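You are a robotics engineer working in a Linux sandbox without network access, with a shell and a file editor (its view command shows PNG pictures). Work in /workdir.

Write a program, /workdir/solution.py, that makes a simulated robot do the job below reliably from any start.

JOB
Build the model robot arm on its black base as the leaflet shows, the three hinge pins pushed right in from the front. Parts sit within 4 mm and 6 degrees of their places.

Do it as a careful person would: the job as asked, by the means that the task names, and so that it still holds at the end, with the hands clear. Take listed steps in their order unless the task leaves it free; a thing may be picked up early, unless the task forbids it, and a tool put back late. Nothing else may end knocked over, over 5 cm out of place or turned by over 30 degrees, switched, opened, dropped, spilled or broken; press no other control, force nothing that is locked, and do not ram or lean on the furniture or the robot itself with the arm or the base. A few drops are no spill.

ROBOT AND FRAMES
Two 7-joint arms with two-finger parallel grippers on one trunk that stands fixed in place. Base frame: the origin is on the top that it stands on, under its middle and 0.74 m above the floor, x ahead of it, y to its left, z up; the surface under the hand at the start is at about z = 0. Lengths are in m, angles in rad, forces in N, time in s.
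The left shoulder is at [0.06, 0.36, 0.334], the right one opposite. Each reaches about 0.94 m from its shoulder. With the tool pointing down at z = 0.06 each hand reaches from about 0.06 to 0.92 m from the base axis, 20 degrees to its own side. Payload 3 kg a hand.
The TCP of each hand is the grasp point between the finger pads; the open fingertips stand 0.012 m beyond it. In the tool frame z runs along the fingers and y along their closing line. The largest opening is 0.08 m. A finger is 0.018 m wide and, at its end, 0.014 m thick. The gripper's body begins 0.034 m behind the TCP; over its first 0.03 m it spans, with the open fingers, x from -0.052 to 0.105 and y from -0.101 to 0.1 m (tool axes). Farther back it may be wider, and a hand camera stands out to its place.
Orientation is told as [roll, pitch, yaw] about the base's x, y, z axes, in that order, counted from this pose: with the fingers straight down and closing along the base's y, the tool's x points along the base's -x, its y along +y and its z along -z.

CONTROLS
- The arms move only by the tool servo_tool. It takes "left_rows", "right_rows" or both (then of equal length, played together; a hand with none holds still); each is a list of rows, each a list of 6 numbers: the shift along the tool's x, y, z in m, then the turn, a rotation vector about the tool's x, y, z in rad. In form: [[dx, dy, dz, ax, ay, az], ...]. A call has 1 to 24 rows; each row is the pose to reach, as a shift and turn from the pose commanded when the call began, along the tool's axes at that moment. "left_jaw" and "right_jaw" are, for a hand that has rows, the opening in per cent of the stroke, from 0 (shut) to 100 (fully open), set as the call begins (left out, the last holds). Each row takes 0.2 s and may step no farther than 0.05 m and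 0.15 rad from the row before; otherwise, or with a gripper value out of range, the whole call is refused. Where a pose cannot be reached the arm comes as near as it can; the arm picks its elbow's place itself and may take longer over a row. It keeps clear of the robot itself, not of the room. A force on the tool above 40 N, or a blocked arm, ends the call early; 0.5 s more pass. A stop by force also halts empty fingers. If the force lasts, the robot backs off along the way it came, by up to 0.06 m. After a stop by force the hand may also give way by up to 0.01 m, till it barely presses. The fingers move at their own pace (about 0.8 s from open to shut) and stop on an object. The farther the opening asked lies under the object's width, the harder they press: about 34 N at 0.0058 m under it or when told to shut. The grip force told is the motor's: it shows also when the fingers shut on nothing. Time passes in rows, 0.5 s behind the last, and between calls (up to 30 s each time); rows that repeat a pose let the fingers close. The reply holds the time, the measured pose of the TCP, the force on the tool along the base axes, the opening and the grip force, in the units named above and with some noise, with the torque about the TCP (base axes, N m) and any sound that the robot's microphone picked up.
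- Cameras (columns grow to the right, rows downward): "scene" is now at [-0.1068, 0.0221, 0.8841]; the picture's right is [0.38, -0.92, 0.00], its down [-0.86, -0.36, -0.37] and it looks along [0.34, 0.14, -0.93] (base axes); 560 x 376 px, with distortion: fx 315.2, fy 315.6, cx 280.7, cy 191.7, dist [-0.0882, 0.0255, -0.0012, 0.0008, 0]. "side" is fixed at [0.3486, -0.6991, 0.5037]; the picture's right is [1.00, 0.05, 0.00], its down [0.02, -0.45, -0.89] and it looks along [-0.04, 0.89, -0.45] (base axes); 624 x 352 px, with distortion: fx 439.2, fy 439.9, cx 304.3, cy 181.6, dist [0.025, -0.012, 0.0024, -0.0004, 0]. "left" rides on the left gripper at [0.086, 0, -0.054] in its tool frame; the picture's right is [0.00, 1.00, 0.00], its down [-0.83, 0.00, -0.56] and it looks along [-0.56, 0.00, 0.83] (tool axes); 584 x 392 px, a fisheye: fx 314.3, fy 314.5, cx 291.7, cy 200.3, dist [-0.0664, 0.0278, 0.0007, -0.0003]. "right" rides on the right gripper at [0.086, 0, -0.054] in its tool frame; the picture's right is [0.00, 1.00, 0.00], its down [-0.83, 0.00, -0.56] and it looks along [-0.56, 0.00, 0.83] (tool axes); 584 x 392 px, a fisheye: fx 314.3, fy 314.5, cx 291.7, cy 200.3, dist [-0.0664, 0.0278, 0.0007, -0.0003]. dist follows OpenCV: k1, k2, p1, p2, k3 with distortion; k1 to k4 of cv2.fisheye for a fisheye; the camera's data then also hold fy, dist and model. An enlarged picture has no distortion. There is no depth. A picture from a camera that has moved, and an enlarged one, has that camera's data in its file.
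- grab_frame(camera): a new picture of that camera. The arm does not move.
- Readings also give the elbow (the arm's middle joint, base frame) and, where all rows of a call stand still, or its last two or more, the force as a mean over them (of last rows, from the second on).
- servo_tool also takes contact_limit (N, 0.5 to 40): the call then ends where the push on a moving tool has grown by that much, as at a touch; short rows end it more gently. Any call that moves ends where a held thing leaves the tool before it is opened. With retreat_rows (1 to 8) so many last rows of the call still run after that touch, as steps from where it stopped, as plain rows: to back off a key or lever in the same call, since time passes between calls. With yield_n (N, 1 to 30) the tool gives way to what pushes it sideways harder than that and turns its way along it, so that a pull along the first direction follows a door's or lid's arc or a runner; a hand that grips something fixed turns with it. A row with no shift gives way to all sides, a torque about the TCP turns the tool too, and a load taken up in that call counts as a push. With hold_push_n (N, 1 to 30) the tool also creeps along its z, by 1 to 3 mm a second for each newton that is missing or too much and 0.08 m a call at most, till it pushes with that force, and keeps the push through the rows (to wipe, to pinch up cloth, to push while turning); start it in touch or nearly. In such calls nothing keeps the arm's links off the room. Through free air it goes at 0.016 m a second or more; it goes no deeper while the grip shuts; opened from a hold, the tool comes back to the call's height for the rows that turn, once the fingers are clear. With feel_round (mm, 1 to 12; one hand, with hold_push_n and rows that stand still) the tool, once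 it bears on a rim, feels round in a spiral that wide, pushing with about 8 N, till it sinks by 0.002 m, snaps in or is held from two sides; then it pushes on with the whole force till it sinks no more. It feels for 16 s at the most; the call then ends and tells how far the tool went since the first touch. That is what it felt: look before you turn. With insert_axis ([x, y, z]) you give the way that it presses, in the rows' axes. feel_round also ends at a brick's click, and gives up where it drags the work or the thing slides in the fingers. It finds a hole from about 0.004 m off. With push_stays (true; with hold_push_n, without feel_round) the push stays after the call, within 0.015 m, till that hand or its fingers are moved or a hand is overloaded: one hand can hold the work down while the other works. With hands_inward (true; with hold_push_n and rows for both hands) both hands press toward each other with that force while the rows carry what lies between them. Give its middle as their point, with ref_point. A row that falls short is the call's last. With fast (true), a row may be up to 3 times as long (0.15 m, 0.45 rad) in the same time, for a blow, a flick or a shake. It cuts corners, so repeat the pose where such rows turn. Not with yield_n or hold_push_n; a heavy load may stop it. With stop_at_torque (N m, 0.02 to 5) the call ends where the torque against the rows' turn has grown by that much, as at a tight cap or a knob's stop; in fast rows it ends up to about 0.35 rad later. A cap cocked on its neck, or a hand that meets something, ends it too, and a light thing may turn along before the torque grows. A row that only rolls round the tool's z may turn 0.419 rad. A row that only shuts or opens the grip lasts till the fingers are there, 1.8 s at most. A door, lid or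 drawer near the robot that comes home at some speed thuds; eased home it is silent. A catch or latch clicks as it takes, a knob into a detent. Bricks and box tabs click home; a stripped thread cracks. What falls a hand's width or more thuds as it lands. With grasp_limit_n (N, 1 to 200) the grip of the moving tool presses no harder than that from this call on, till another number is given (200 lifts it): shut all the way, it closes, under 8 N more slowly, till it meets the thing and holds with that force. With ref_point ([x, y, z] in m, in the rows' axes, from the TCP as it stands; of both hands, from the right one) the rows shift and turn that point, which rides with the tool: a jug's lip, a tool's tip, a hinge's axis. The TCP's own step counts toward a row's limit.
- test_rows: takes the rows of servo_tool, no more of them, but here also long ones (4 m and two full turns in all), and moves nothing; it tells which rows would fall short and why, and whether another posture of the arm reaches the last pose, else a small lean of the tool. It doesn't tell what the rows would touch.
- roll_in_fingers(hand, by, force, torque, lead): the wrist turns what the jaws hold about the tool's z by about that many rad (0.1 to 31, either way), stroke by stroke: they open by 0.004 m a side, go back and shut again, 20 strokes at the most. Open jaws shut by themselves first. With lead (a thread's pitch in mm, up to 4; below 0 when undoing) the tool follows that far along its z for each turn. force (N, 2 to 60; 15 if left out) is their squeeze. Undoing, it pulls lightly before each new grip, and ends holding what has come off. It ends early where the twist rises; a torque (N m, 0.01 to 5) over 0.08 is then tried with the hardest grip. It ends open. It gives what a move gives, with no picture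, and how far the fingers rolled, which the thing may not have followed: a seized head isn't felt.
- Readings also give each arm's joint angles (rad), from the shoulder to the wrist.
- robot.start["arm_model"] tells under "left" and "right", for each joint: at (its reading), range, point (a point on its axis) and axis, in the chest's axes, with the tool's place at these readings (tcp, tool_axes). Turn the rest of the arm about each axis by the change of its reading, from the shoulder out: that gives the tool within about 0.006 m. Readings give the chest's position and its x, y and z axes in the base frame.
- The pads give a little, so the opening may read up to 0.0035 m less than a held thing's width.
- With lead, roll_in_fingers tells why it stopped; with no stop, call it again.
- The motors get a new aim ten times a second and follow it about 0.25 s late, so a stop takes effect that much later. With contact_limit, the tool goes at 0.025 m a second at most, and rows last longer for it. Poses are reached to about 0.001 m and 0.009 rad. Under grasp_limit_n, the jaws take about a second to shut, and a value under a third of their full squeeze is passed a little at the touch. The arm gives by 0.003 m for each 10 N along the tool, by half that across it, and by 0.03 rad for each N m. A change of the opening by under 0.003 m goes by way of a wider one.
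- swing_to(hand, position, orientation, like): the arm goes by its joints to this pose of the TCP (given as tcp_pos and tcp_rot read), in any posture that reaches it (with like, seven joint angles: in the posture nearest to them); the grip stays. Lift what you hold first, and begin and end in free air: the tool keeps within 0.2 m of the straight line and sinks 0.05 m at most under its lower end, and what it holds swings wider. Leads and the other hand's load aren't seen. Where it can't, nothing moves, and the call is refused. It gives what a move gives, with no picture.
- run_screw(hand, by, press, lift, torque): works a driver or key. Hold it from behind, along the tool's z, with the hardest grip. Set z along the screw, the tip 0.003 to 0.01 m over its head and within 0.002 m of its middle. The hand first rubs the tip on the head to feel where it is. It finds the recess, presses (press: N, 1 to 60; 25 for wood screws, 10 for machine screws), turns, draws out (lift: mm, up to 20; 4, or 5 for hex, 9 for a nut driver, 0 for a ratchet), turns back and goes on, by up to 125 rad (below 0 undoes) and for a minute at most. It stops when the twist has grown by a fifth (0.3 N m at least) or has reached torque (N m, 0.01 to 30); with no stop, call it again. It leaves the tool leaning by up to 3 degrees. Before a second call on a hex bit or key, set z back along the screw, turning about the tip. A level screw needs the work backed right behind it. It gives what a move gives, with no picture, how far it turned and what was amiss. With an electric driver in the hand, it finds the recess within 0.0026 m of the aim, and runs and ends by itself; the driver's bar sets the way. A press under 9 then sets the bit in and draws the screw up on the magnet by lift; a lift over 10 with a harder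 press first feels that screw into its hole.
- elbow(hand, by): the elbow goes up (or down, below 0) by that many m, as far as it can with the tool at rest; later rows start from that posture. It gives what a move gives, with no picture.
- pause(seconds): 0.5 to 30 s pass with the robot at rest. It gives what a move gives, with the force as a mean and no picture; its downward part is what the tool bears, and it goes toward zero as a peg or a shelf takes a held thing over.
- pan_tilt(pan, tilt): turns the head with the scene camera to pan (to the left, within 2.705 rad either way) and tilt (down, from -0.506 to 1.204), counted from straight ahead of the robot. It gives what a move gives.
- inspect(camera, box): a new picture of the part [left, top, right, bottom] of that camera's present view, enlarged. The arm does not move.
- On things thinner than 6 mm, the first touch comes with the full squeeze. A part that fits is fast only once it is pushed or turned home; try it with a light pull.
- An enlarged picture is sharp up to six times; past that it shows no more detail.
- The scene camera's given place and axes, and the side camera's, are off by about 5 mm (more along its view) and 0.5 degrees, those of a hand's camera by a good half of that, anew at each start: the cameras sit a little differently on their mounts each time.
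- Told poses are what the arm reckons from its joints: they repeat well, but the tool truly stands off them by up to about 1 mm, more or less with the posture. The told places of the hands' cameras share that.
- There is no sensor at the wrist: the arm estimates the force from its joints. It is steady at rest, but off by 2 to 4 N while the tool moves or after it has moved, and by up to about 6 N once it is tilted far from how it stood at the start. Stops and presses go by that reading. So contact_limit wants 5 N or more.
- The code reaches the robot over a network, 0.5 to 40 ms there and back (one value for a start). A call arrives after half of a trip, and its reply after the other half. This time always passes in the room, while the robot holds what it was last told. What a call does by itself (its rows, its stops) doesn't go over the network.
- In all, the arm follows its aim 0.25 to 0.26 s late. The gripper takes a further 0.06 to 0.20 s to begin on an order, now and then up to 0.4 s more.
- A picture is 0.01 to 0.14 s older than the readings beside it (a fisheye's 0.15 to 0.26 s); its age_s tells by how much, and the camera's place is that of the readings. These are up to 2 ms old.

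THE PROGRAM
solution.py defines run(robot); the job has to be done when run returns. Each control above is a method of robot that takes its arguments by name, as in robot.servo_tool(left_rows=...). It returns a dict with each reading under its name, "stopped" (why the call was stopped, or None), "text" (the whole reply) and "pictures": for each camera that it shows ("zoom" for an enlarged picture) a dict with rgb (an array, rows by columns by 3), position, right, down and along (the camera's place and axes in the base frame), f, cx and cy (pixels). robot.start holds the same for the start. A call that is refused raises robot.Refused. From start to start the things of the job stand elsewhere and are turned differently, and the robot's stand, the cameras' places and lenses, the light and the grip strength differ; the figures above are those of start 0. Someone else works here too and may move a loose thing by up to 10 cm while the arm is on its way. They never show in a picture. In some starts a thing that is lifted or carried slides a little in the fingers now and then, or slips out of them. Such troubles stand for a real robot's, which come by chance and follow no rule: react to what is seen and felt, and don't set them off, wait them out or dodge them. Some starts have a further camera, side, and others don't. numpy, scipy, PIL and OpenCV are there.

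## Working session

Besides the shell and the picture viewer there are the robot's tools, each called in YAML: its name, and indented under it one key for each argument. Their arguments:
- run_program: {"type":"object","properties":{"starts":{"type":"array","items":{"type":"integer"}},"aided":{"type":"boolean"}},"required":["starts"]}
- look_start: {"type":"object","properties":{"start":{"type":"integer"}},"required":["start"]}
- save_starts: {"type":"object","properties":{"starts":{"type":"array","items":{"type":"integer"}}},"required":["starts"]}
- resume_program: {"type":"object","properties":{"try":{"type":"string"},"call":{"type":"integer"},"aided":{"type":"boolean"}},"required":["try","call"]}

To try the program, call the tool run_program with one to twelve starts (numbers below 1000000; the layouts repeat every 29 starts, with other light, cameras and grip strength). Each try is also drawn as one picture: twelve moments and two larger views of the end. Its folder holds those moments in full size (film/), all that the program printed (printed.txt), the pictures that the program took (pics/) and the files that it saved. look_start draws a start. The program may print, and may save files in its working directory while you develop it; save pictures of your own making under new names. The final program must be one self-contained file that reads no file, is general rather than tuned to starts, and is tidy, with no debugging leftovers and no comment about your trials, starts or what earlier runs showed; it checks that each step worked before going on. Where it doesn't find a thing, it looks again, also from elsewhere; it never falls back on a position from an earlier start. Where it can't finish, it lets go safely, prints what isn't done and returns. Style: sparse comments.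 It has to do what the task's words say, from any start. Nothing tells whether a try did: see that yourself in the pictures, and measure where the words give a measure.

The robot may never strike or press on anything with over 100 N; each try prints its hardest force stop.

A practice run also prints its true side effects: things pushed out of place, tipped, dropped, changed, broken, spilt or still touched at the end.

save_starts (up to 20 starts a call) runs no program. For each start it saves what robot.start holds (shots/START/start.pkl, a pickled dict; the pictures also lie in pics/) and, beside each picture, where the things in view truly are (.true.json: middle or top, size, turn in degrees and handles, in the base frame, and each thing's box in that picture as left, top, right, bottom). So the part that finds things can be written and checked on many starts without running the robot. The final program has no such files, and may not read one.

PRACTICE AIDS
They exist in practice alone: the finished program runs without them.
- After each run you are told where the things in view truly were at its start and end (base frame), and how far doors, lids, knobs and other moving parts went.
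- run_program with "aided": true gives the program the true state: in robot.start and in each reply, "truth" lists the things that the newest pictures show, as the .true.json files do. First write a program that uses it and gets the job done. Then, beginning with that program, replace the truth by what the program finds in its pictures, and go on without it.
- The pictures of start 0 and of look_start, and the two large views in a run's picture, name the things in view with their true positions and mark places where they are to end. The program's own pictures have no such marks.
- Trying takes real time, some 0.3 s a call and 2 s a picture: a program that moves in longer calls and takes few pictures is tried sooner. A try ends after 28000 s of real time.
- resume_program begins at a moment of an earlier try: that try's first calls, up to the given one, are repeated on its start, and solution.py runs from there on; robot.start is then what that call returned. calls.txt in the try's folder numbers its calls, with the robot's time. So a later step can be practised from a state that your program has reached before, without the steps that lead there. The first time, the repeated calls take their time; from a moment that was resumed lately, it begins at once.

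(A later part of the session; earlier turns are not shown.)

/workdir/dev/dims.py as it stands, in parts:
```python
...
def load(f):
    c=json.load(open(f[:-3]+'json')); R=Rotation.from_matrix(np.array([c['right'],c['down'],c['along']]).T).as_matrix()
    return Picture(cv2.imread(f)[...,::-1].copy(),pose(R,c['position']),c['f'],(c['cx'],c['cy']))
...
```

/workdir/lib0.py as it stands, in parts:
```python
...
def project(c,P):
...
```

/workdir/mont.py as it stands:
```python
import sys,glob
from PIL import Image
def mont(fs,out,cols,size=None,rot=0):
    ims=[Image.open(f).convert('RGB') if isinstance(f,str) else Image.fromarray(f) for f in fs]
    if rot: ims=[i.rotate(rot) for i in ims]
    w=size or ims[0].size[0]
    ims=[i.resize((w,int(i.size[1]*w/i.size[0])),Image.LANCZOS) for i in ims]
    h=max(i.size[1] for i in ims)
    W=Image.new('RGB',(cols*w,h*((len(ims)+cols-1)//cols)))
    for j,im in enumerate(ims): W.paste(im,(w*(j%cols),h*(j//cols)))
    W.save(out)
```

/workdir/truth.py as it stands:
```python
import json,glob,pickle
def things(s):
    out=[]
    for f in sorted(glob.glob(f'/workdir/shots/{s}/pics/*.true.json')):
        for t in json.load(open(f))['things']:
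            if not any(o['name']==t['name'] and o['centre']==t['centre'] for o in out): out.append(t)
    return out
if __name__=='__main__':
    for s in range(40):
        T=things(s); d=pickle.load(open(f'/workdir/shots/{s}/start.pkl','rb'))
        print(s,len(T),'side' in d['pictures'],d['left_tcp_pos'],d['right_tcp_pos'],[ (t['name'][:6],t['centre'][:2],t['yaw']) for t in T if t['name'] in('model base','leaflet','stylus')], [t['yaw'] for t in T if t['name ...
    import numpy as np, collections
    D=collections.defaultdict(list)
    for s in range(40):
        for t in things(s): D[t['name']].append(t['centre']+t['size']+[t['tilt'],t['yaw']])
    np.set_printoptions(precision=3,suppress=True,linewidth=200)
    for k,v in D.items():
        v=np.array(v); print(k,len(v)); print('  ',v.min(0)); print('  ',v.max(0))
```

View /workdir/pics/a.png

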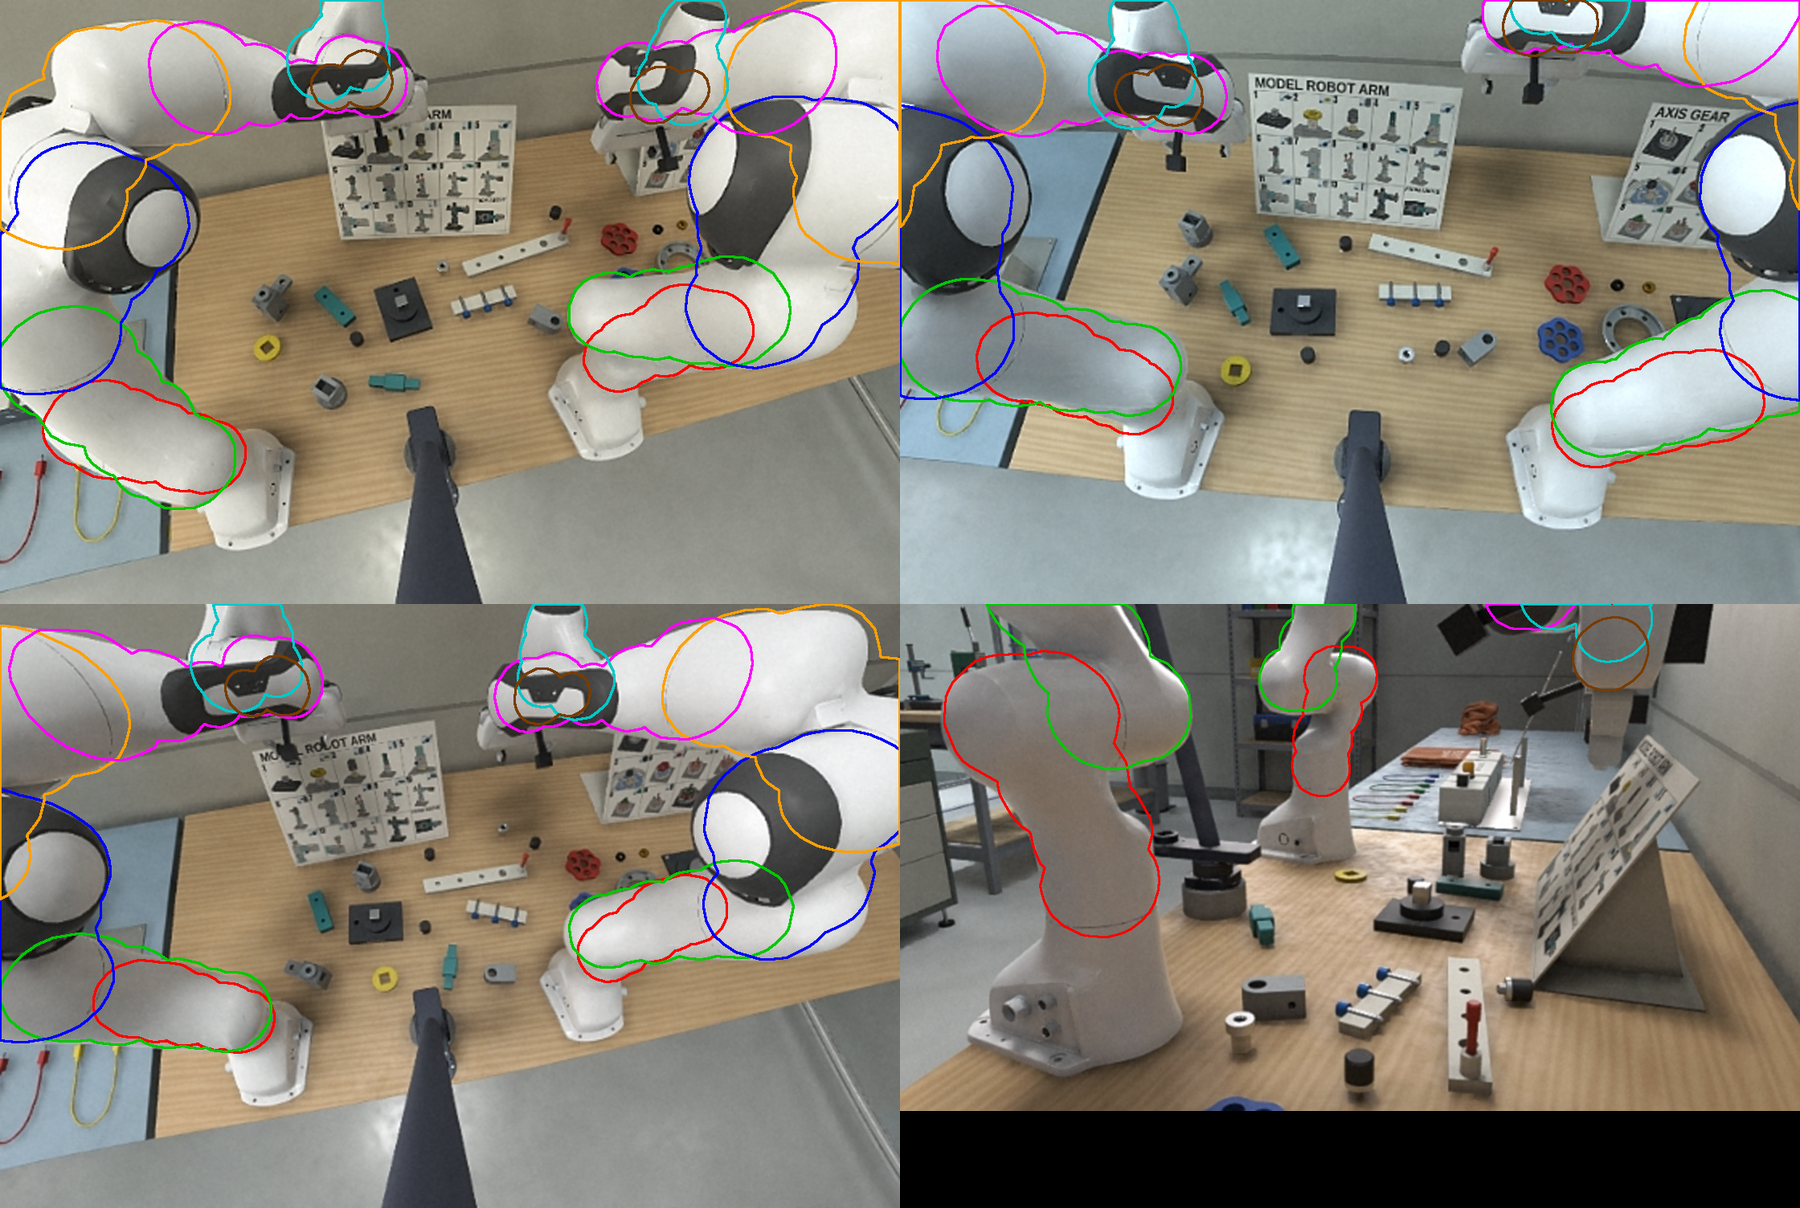

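```bash
cd /workdir
python3 - <<'E'
import pickle,numpy as np,cv2,collections,json
from lib0 import project
from truth import things
np.set_printoptions(precision=2,suppress=True,linewidth=200)
D=collections.defaultdict(list)
def chroma(rgb):
    l=np.log(cv2.GaussianBlur(rgb.astype(np.float32),(0,0),0.8)+6); return np.dstack([l[...,0]-l[...,1],l[...,2]-l[...,1],l[...,1]])
for s in range(40):
    d=pickle.load(open(f'shots/{s}/start.pkl','rb')); c=d['pictures']['scene']; C=chroma(c['rgb'])
    g=np.array([[x,y,0] for x in np.arange(.15,.5,.01) for y in np.arange(-.2,.2,.01)]); u=project(c,g).round().astype(int); v=C[u[:,1],u[:,0]]
    w=np.median(v,0); D['wood'].append(w); k=np.linalg.norm(v[:,:2]-w[:2],axis=1)<0.18; D['woodsd'].append(v[k].std(0))
    for t in json.load(open(f'shots/{s}/pics/000_scene.true.json'))['things']:
        if 'box' not in t or t['name']=='leaflet': continue
        b=t['box']; v=C[b[1]:b[3]+1,b[0]:b[2]+1].reshape(-1,3)-w; e=np.linalg.norm(v[:,:2],axis=1)
        if len(v)>9: D[t['name']].append(np.median(v[e>=np.percentile(e,85 if t['name'] in('hinge pin','stylus') else 70)],0))
for k,v in D.items(): print(k.ljust(14),*np.percentile(v,[0 if 'wood' in k else 8,50,100 if 'wood' in k else 92],axis=0).T)
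E
```

```text
wood           [0.08 0.16 0.22] [-0.34 -0.28 -0.21] [4.65 4.95 5.14]
woodsd         [0.02 0.02 0.03] [0.03 0.04 0.04] [0.09 0.17 0.23]
model base     [-0.21 -0.2  -0.19] [0.27 0.29 0.3 ] [-1.07 -0.88 -0.79]
dial ring      [-0.05 -0.04 -0.03] [-0.75 -0.67 -0.52] [-0.1   0.17  0.28]
lower arm      [-0.85 -0.83 -0.76] [0.26 0.28 0.28] [-0.44 -0.33 -0.21]
elbow housing  [-0.18 -0.18 -0.16] [0.23 0.25 0.26] [-0.46 -0.3  -0.05]
forearm        [-0.81 -0.71 -0.62] [0.25 0.27 0.29] [-0.46 -0.16 -0.07]
wrist housing  [-0.2  -0.19 -0.18] [0.25 0.26 0.27] [-0.06  0.02  0.09]
hinge pin      [-0.41 -0.33 -0.25] [0.4  0.48 0.56] [-0.73 -0.62 -0.47]
axis motor     [-0.14 -0.09 -0.05] [0.09 0.16 0.21] [-1.28 -0.96 -0.7 ]
tool flange    [-0.17 -0.14 -0.11] [0.17 0.22 0.28] [-0.27 -0.02  0.2 ]
stylus         [0.46 0.54 0.61] [-0.04 -0.02  0.01] [-1.05 -0.78 -0.68]
turret         [-0.19 -0.17 -0.16] [0.23 0.25 0.26] [-0.67 -0.43 -0.09]
parts rack     [-0.14 -0.14 -0.13] [0.18 0.19 0.19] [0.22 0.24 0.3 ]
```

```bash
cd /workdir && ls -la . src dev runs && wc -l src/*.py *.py dev/*.py
```

```text
.:
total 72
drwxr-xr-x  8 agent agent 4096 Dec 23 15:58 .
drwxr-xr-x 22 root  root  4096 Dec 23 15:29 ..
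drwxr-xr-x  2 agent agent 4096 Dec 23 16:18 dev
-rw-r--r--  1 agent agent 1420 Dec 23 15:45 kin0.py
-rw-r--r--  1 agent agent 2012 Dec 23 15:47 kin1.py
-rw-r--r--  1 agent agent 2131 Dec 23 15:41 lib0.py
-rw-r--r--  1 agent agent  504 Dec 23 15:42 mont.py
drwxr-xr-x  2 agent agent 4096 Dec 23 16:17 pics
drwxr-xr-x 11 agent agent 4096 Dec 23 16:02 runs
drwxr-xr-x 42 agent agent 4096 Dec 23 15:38 shots
-rw-r--r--  1 agent agent 4196 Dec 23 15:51 shots7.pkl
-rw-r--r--  1 agent agent 5270 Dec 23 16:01 solution.py
drwxr-xr-x  2 agent agent 4096 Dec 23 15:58 src
drwxr-xr-x  3 agent agent 4096 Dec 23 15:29 start0
-rw-r--r--  1 agent agent 1018 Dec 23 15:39 truth.py

dev:
total 24
drwxr-xr-x 2 agent agent 4096 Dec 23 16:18 .
drwxr-xr-x 8 agent agent 4096 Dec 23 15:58 ..
-rw-r--r-- 1 agent agent 3448 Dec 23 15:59 bundle.py
-rw-r--r-- 1 agent agent 5592 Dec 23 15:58 dims.py
-rw-r--r-- 1 agent agent 1800 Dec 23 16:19 ov.py

runs:
total 44
drwxr-xr-x 11 agent agent 4096 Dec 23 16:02 .
drwxr-xr-x  8 agent agent 4096 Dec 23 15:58 ..
drwxr-xr-x  4 agent agent 4096 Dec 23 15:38 003_start0
drwxr-xr-x  4 agent agent 4096 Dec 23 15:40 004_start0
drwxr-xr-x  4 agent agent 4096 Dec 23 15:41 005_start0
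drwxr-xr-x  4 agent agent 4096 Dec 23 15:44 006_start0
drwxr-xr-x  4 agent agent 4096 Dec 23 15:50 007_start24
drwxr-xr-x  4 agent agent 4096 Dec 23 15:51 007_start4
drwxr-xr-x  4 agent agent 4096 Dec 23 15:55 008_start0
drwxr-xr-x  4 agent agent 4096 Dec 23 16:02 009_start17
drwxr-xr-x  4 agent agent 4096 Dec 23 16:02 009_start22

src:
total 28
drwxr-xr-x 2 agent agent 4096 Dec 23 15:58 .
drwxr-xr-x 8 agent agent 4096 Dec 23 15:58 ..
-rw-r--r-- 1 agent agent 8669 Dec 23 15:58 a_geom.py
-rw-r--r-- 1 agent agent 7115 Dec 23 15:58 c_vision.py
  238 src/a_geom.py
  143 src/c_vision.py
   24 kin0.py
   33 kin1.py
   42 lib0.py
   11 mont.py
   93 solution.py
   18 truth.py
   46 dev/bundle.py
   56 dev/dims.py
   30 dev/ov.py
  734 total
```

```bash
cd /workdir && cat src/a_geom.py src/c_vision.py
```

```text
"""Builds the model robot arm of the leaflet: find a part, plan a grip, measure it in the hand, fit it, check it."""
import itertools

import cv2
import numpy as np
from scipy.spatial import ConvexHull
from scipy.spatial.transform import Rotation

MM = 1e-3
DEG = np.pi / 180
EX, EY, EZ = np.eye(3)


# ---------------------------------------------------------------- geometry

def _plane_turn(angle, i, j):
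    angle = np.asarray(angle, float)
    R = np.zeros(angle.shape + (3, 3))
    R[..., 3 - i - j, 3 - i - j] = 1
    R[..., i, i] = R[..., j, j] = np.cos(angle)
    R[..., j, i] = np.sin(angle)
    R[..., i, j] = -np.sin(angle)
    return R


def rx(angle):
    return _plane_turn(angle, 1, 2)


def ry(angle):
    return _plane_turn(angle, 2, 0)


def rz(angle):
    return _plane_turn(angle, 0, 1)


def unit(v):
    return v / (np.linalg.norm(v, axis=-1, keepdims=True) + 1e-12)


def dot(a, b):
    return np.einsum("...i,...i->...", a, b)


def turn(rotvec):
    return Rotation.from_rotvec(rotvec).as_matrix()


def rotvec(R):
    return Rotation.from_matrix(R).as_rotvec()


def swing_between(a, b):
    axis = np.cross(a, b)
    if np.linalg.norm(axis) < 1e-9:
        axis = np.cross(a, np.eye(3)[np.argmin(abs(a))])
    return turn(unit(axis) * np.arccos(np.clip(a @ b, -1, 1)))


def pose(R=None, p=(0, 0, 0)):
    T = np.eye(4)
    if R is not None:
        T[:3, :3] = R
    T[:3, 3] = p
    return T


def inv(T):
    return pose(T[:3, :3].T, -T[:3, :3].T @ T[:3, 3])


def apply(T, points):
    return points @ T[:3, :3].T + T[:3, 3]


def shifted(T, v):
    return pose(T[:3, :3], T[:3, 3] + v)


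def twisted(T, twist, about):
    R = turn(twist[3:])
    return pose(R @ T[:3, :3], about + R @ (T[:3, 3] - about) + twist[:3])


def twist_to(A, B, about):
    """The twist about a point that takes pose A to pose B."""
    D = B @ inv(A)
    return np.r_[apply(D, about) - about, rotvec(D[:3, :3])]


def blend(A, B, t):
    R = A[:3, :3] @ turn(t * rotvec(A[:3, :3].T @ B[:3, :3]))
    return pose(R, A[:3, 3] + t * (B[:3, 3] - A[:3, 3]))


def gap(A, B):
    return np.linalg.norm(A[:3, 3] - B[:3, 3]), np.linalg.norm(rotvec(A[:3, :3].T @ B[:3, :3]))


def heading(T):
    return np.arctan2(T[1, 0], T[0, 0])


# ---------------------------------------------------------------- shapes (given in mm)

class Solid:
    """A convex piece of a part."""

    def __init__(self, corners, colour=None, bevel=0.0):
        self.colour, self.bevel = colour, bevel * MM
        self.hull = ConvexHull(np.asarray(corners, float) * MM)
        self.corners = self.hull.points[self.hull.vertices]
        self.planes = self.hull.equations[np.unique(self.hull.equations.round(6), axis=0, return_index=True)[1]]
        self.middle = (self.corners.min(0) + self.corners.max(0)) / 2
        self.radius = np.linalg.norm(self.corners - self.middle, axis=1).max()

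    def edges(self):
        hull = self.hull
        for i, (corners, others) in enumerate(zip(hull.simplices, hull.neighbors)):
            for k, j in enumerate(others):
                n1, n2 = hull.equations[i, :3], hull.equations[j, :3]
                if j > i and n1 @ n2 < 1 - 1e-6:
                    a, b = hull.points[np.delete(corners, k)]
                    yield a, b, n1, n2

    def hides(self, points, eye):
        ray = eye - points
        along = np.clip(dot(self.middle - points, ray) / dot(ray, ray), 0, 1)
        near = np.linalg.norm(points + along[:, None] * ray - self.middle, axis=1) < self.radius + MM
        out = points[near] @ self.planes[:, :3].T + self.planes[:, 3] - 0.08 * MM
        rate = ray[near] @ self.planes[:, :3].T
        t = -out / np.where(abs(rate) < 1e-12, 1e-12, rate)
        hidden = np.zeros(len(points), bool)
        hidden[near] = np.where(rate < 0, t, 0).max(1, initial=0) < np.where(rate >= 0, t, 1).min(1, initial=1)
        return hidden

    def distance(self, points):
        return (points @ self.planes[:, :3].T + self.planes[:, 3]).max(-1)


def box(x, y, z, colour=None, bevel=0.0):
    x, y, z = (v if isinstance(v, tuple) else (-v, v) for v in (x, y, z))
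    return Solid(list(itertools.product(x, y, z)), colour, bevel)


def circle(radius, sides=40):
    a = (np.arange(sides) + 0.5) * 2 * np.pi / sides
    return radius * (1 + (np.pi / sides) ** 2 / 3) * np.c_[np.cos(a), np.sin(a)]


def rectangle(u, v, cut=0.0):
    (u0, u1), (v0, v1) = (w if isinstance(w, tuple) else (-w, w) for w in (u, v))
    if not cut:
        return np.array([(u0, v0), (u1, v0), (u1, v1), (u0, v1)], float)
    return np.array([(u0 + cut, v0), (u1 - cut, v0), (u1, v0 + cut), (u1, v1 - cut),
                     (u1 - cut, v1), (u0 + cut, v1), (u0, v1 - cut), (u0, v0 + cut)], float)


def lift(outline, axis, level):
    return np.insert(np.asarray(outline, float), axis, level, axis=1)


def prism(outline, axis, levels, colour=None, bevel=0.0):
    return Solid(np.vstack([lift(outline, axis, level) for level in levels]), colour, bevel)


def lathe(profile, colour=None, bevel=0.0):
    return Solid(np.vstack([lift(circle(r), 2, z) for r, z in profile]), colour, bevel)


def mouth(outline, axis, level, side, hosts=(0,), steep=0.2):
    """The rim of a hole in the face of the host solids that looks along one axis."""
    return lift(outline, axis, level) * MM, side * np.eye(3)[axis], hosts, steep


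class Shape:
    """Convex solids and hole rims, with points sampled along all their edges."""

    def __init__(self, solids, mouths=(), spacing=1.0 * MM):
        self.solids, self.mouths = solids, mouths
        self.corners = np.vstack([s.corners for s in solids])
        self.corners = self.corners[ConvexHull(self.corners).vertices]
        self.middle = (self.corners.min(0) + self.corners.max(0)) / 2
        self.radius = np.linalg.norm(self.corners - self.middle, axis=1).max()
        rows = []

        def add(a, b, n1, n2, bevel, hosts, steep, rim):
            length = np.linalg.norm(b - a)
            trim = bevel if length > 6 * MM else 0
            n = max(1, round((length - 2 * trim) / spacing))
            along = (b - a) / length
            points = a + along * (trim + (np.arange(n)[:, None] + 0.5) / n * (length - 2 * trim))
            rest = np.r_[along, n1, n2, bevel, sum(1 << h for h in hosts), steep, rim, length / n]
            rows.append(np.c_[points, np.tile(rest, (n, 1))])

        for k, solid in enumerate(solids):
            for edge in solid.edges():
                add(*edge, solid.bevel, (k,), 0.12, -1)
        for k, (outline, normal, hosts, steep) in enumerate(mouths):
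            for a, b in zip(outline, np.roll(outline, 1, axis=0)):
                add(a, b, normal, normal, 0.0, hosts, steep, k)
        rows = np.vstack(rows)
        hosts = rows[:, 13].astype(int)
        for k, solid in enumerate(solids):
            keep = (solid.distance(rows[:, :3]) > 0.08 * MM) | (hosts >> k & 1 > 0)
            rows, hosts = rows[keep], hosts[keep]
        self.points, self.tangent, self.n1, self.n2 = (rows[:, i:i + 3].copy() for i in (0, 3, 6, 9))
        self.bevel, self.steep, self.length = rows[:, 12], rows[:, 14], rows[:, 16]
        self.hosts, self.rim = hosts, rows[:, 15].astype(int)
        self.bend = dot(self.n1, self.n2)
        self.luck = (np.arange(len(rows)) * 0.6180339887) % 1

    def hides(self, points, eye):
        return np.any([s.hides(points, eye) for s in self.solids], axis=0)

    def distance(self, points):
        return np.min([s.distance(points) for s in self.solids], axis=0)

    def outline(self, eye, spacing):
        """Edge points seen from eye: place, tangent, outward normal (zero on inner edges) and rim number."""
        i = np.flatnonzero(self.luck * spacing < self.length)
        view = unit(eye - self.points[i])
        f1, f2 = dot(view, self.n1[i]), dot(view, self.n2[i])
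        contour = f1 * f2 < 0
        inner = (np.minimum(f1, f2) > self.steep[i]) & ((self.bend[i] < 0.85) | (self.rim[i] >= 0))
        keep = contour | inner
        i, view, contour = i[keep], view[keep], contour[keep]
        mean = self.n1[i] + self.n2[i]
        across = unit(np.cross(self.tangent[i], view))
        across *= np.sign(dot(across, mean))[:, None]
        normal = np.where(contour[:, None], across, unit(mean))
        points = self.points[i] + self.bevel[i, None] * (normal - mean / (1 + self.bend[i, None]))
        seen = np.ones(len(i), bool)
        for k, solid in enumerate(self.solids):
            test = seen & (self.hosts[i] >> k & 1 == 0)
            seen[test] = ~solid.hides(self.points[i[test]], eye)
        return points[seen], self.tangent[i[seen]], (normal * contour[:, None])[seen], self.rim[i[seen]]


# ---------------------------------------------------------------- pictures and edge fitting

class Picture:
    """An undistorted picture with its camera's pose."""

    def __init__(self, rgb, T, f, centre):
        self.rgb, self.T, self.f, self.centre = rgb, T, f, np.asarray(centre, float)
        self.size = np.array(rgb.shape[1::-1])
        self.levels = {}

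    @property
    def eye(self):
        return self.T[:3, 3]

    def project(self, points):
        v = (points - self.eye) @ self.T[:3, :3]
        return self.f * v[..., :2] / np.maximum(v[..., 2:], 1e-3) + self.centre

    def rays(self, pixels):
        v = (np.asarray(pixels, float) - self.centre) / self.f
        return np.concatenate([v, np.ones_like(v[..., :1])], -1) @ self.T[:3, :3].T

    def ground(self, pixels, height=0.0):
        ray = self.rays(pixels)
        return self.eye + ray * (height - self.eye[2]) / np.minimum(ray[..., 2:], -1e-3)

    def shows(self, points, border=3):
        uv = self.project(points)
        return ((uv > border) & (uv < self.size - 1 - border)).all(-1)

    def pixel(self, point):
        return (point - self.eye) @ self.T[:3, 2] / self.f

    def gradients(self, blur):
        if blur not in self.levels:
            smooth = cv2.GaussianBlur(self.rgb.astype(np.float32), (0, 0), blur)
            gx, gy = (cv2.Sobel(smooth, cv2.CV_32F, a, 1 - a, scale=blur / 3.2) for a in (1, 0))
            floor = np.percentile(np.linalg.norm(gx[::5, ::5], axis=2), 40)
            self.levels[blur] = gx, gy, 1.0 + 1.5 * floor
        return self.levels[blur]


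def sample(image, uv):
    uv = np.asarray(uv, np.float32)
    return cv2.remap(image, uv[..., 0], uv[..., 1], cv2.INTER_LINEAR, borderMode=cv2.BORDER_REPLICATE)


class Edges:
    """A shape's visible edge points in one picture, each with the picture's edges found across it."""

    def __init__(self, picture, shape, T, reach, hiders=(), count=500):
        self.picture = picture
        self.pixel = picture.pixel(apply(T, shape.middle))
        spacing = max(3 * self.pixel, shape.radius * 16 / count)
        local, tangent, outward, rim = shape.outline(apply(inv(T), picture.eye), spacing)
        points = apply(T, local)
        seen = picture.shows(points)
        for other, place in hiders:
            seen[seen] = ~other.hides(apply(inv(place), points[seen]), apply(inv(place), picture.eye))
        along = picture.project(points + MM * tangent @ T[:3, :3].T) - picture.project(points)
        seen &= np.linalg.norm(along, axis=1) > 0.25 * MM / self.pixel
        self.local, self.rim, points, along = local[seen], rim[seen], points[seen], unit(along[seen])
        self.uv, self.normal = picture.project(points), along[:, ::-1] * [1, -1]
        self.side = np.sign(dot(picture.project(points + MM * outward[seen] @ T[:3, :3].T) - self.uv, self.normal))
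        self.found = self.weight = np.zeros((len(points), 4))
        if len(points):
            self.search(along, max(reach / self.pixel, 4.0))

    def search(self, along, reach):
        blur = 1.0 if reach < 12 else 1.6 if reach < 30 else 2.6
        gx, gy, floor = self.picture.gradients(blur)
        step = 0.8 * blur
        offsets = np.arange(-int(reach / step) - 1, int(reach / step) + 2) * step
        line = self.uv[:, None] + offsets[:, None] * self.normal[:, None]
        gx, gy = (sum(sample(g, line + k * blur * along[:, None]) for k in (-1.5, 0, 1.5)) / 3 for g in (gx, gy))
        nx, ny = self.normal.T[:, :, None, None].astype(np.float32)
        across = np.linalg.norm(gx * nx + gy * ny, axis=2)
        clean = np.maximum(across - 1.5 * np.linalg.norm(gx * ny - gy * nx, axis=2) - 0.5 * floor, 0)
        a, b, c = across[:, :-2], across[:, 1:-1], across[:, 2:]
        strength = np.where((b > a) & (b >= c), clean[:, 1:-1], 0)
        place = offsets[1:-1] + step * 0.5 * (c - a) / np.maximum(2 * b - a - c, 1e-6)
        best = np.argsort(-strength, axis=1)[:, :5]
        strength, self.found = np.take_along_axis(strength, best, 1), np.take_along_axis(place, best, 1)
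        self.weight = strength / (strength + 2 * floor) * (0.4 + 0.6 * strength / (strength.max(1, keepdims=True) + 1e-6))

    def match(self, T, sigma):
        """Offset in m from each point to its likely edge, and how sure that is."""
        now = dot(self.picture.project(apply(T, self.local)) - self.uv, self.normal)
        miss = (self.found - now[:, None]) * self.pixel
        weight = self.weight * np.exp(-0.5 * (miss / max(sigma, 1.1 * self.pixel)) ** 2)
        total = weight.sum(1)
        return (weight * miss).sum(1) / (total + 1e-9), total / (total + 0.15)

    def slopes(self, T, about):
        points = apply(T, self.local)
        R = self.picture.T[:3, :3]
        v = (points - self.picture.eye) @ R
        g = np.c_[self.normal, -dot(self.normal, v[:, :2]) / v[:, 2]] @ R.T * (self.picture.f * self.pixel / v[:, 2:])
        return np.c_[g, np.cross(points - about, g)]


def spread(shift, angle, axes=None):
    """Information matrix of a pose known to within shift (mm) and angle (degrees) along the given axes."""
    A = np.kron(np.eye(2), np.eye(3) if axes is None else axes)
    return A @ np.diag(np.r_[np.ones(3) * shift * MM, np.ones(3) * angle * DEG] ** -2) @ A.T


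class Fit:
    """Fits a shape's edges to pictures; views are pairs of a picture and what may hide the shape in it."""

    def __init__(self, shape, T, views, prior, reach=4 * MM, about=None, count=500, finest=0.0):
        self.shape, self.T = shape, T
        self.about = apply(T, shape.middle) if about is None else about
        while True:
            self.edges = [Edges(picture, shape, self.T, reach, hiders, count) for picture, hiders in views]
            pixel = min(e.pixel for e in self.edges)
            for sigma in np.geomspace(reach / 2, reach / 5, 5):
                self.step(T, prior, sigma)
            if reach <= max(4.5 * pixel, finest):
                break
            reach /= 2.2
        self.tolerance = max(0.3 * MM, 1.1 * pixel, finest / 3)
        self.seen = sum(len(e.local) for e in self.edges)
        self.score = self.support(lambda e: e.rim > -2)

    def step(self, start, prior, sigma):
        self.info, pull = np.zeros((6, 6)), np.zeros(6)
        for e in self.edges:
            miss, sure = e.match(self.T, sigma)
            J = e.slopes(self.T, self.about)
            # neighbouring points err alike, so many of them count for little more than a few
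            weight = sure * 25 / max(len(miss), 100) / max(0.15 * MM, 0.6 * e.pixel, 0.3 * sigma) ** 2
            self.info += (J * weight[:, None]).T @ J
            pull += J.T @ (weight * miss)
        move = np.linalg.solve(self.info + prior, pull - prior @ twist_to(start, self.T, self.about))
        self.T = twisted(self.T, move, self.about)

    def support(self, choose):
        """The share of the chosen edge points that lie on an edge of the picture."""
        sure = np.concatenate([e.match(self.T, self.tolerance)[1][choose(e)] for e in self.edges])
        return float(np.minimum(sure / 0.6, 1).mean()) if len(sure) > 5 else 0.0
```

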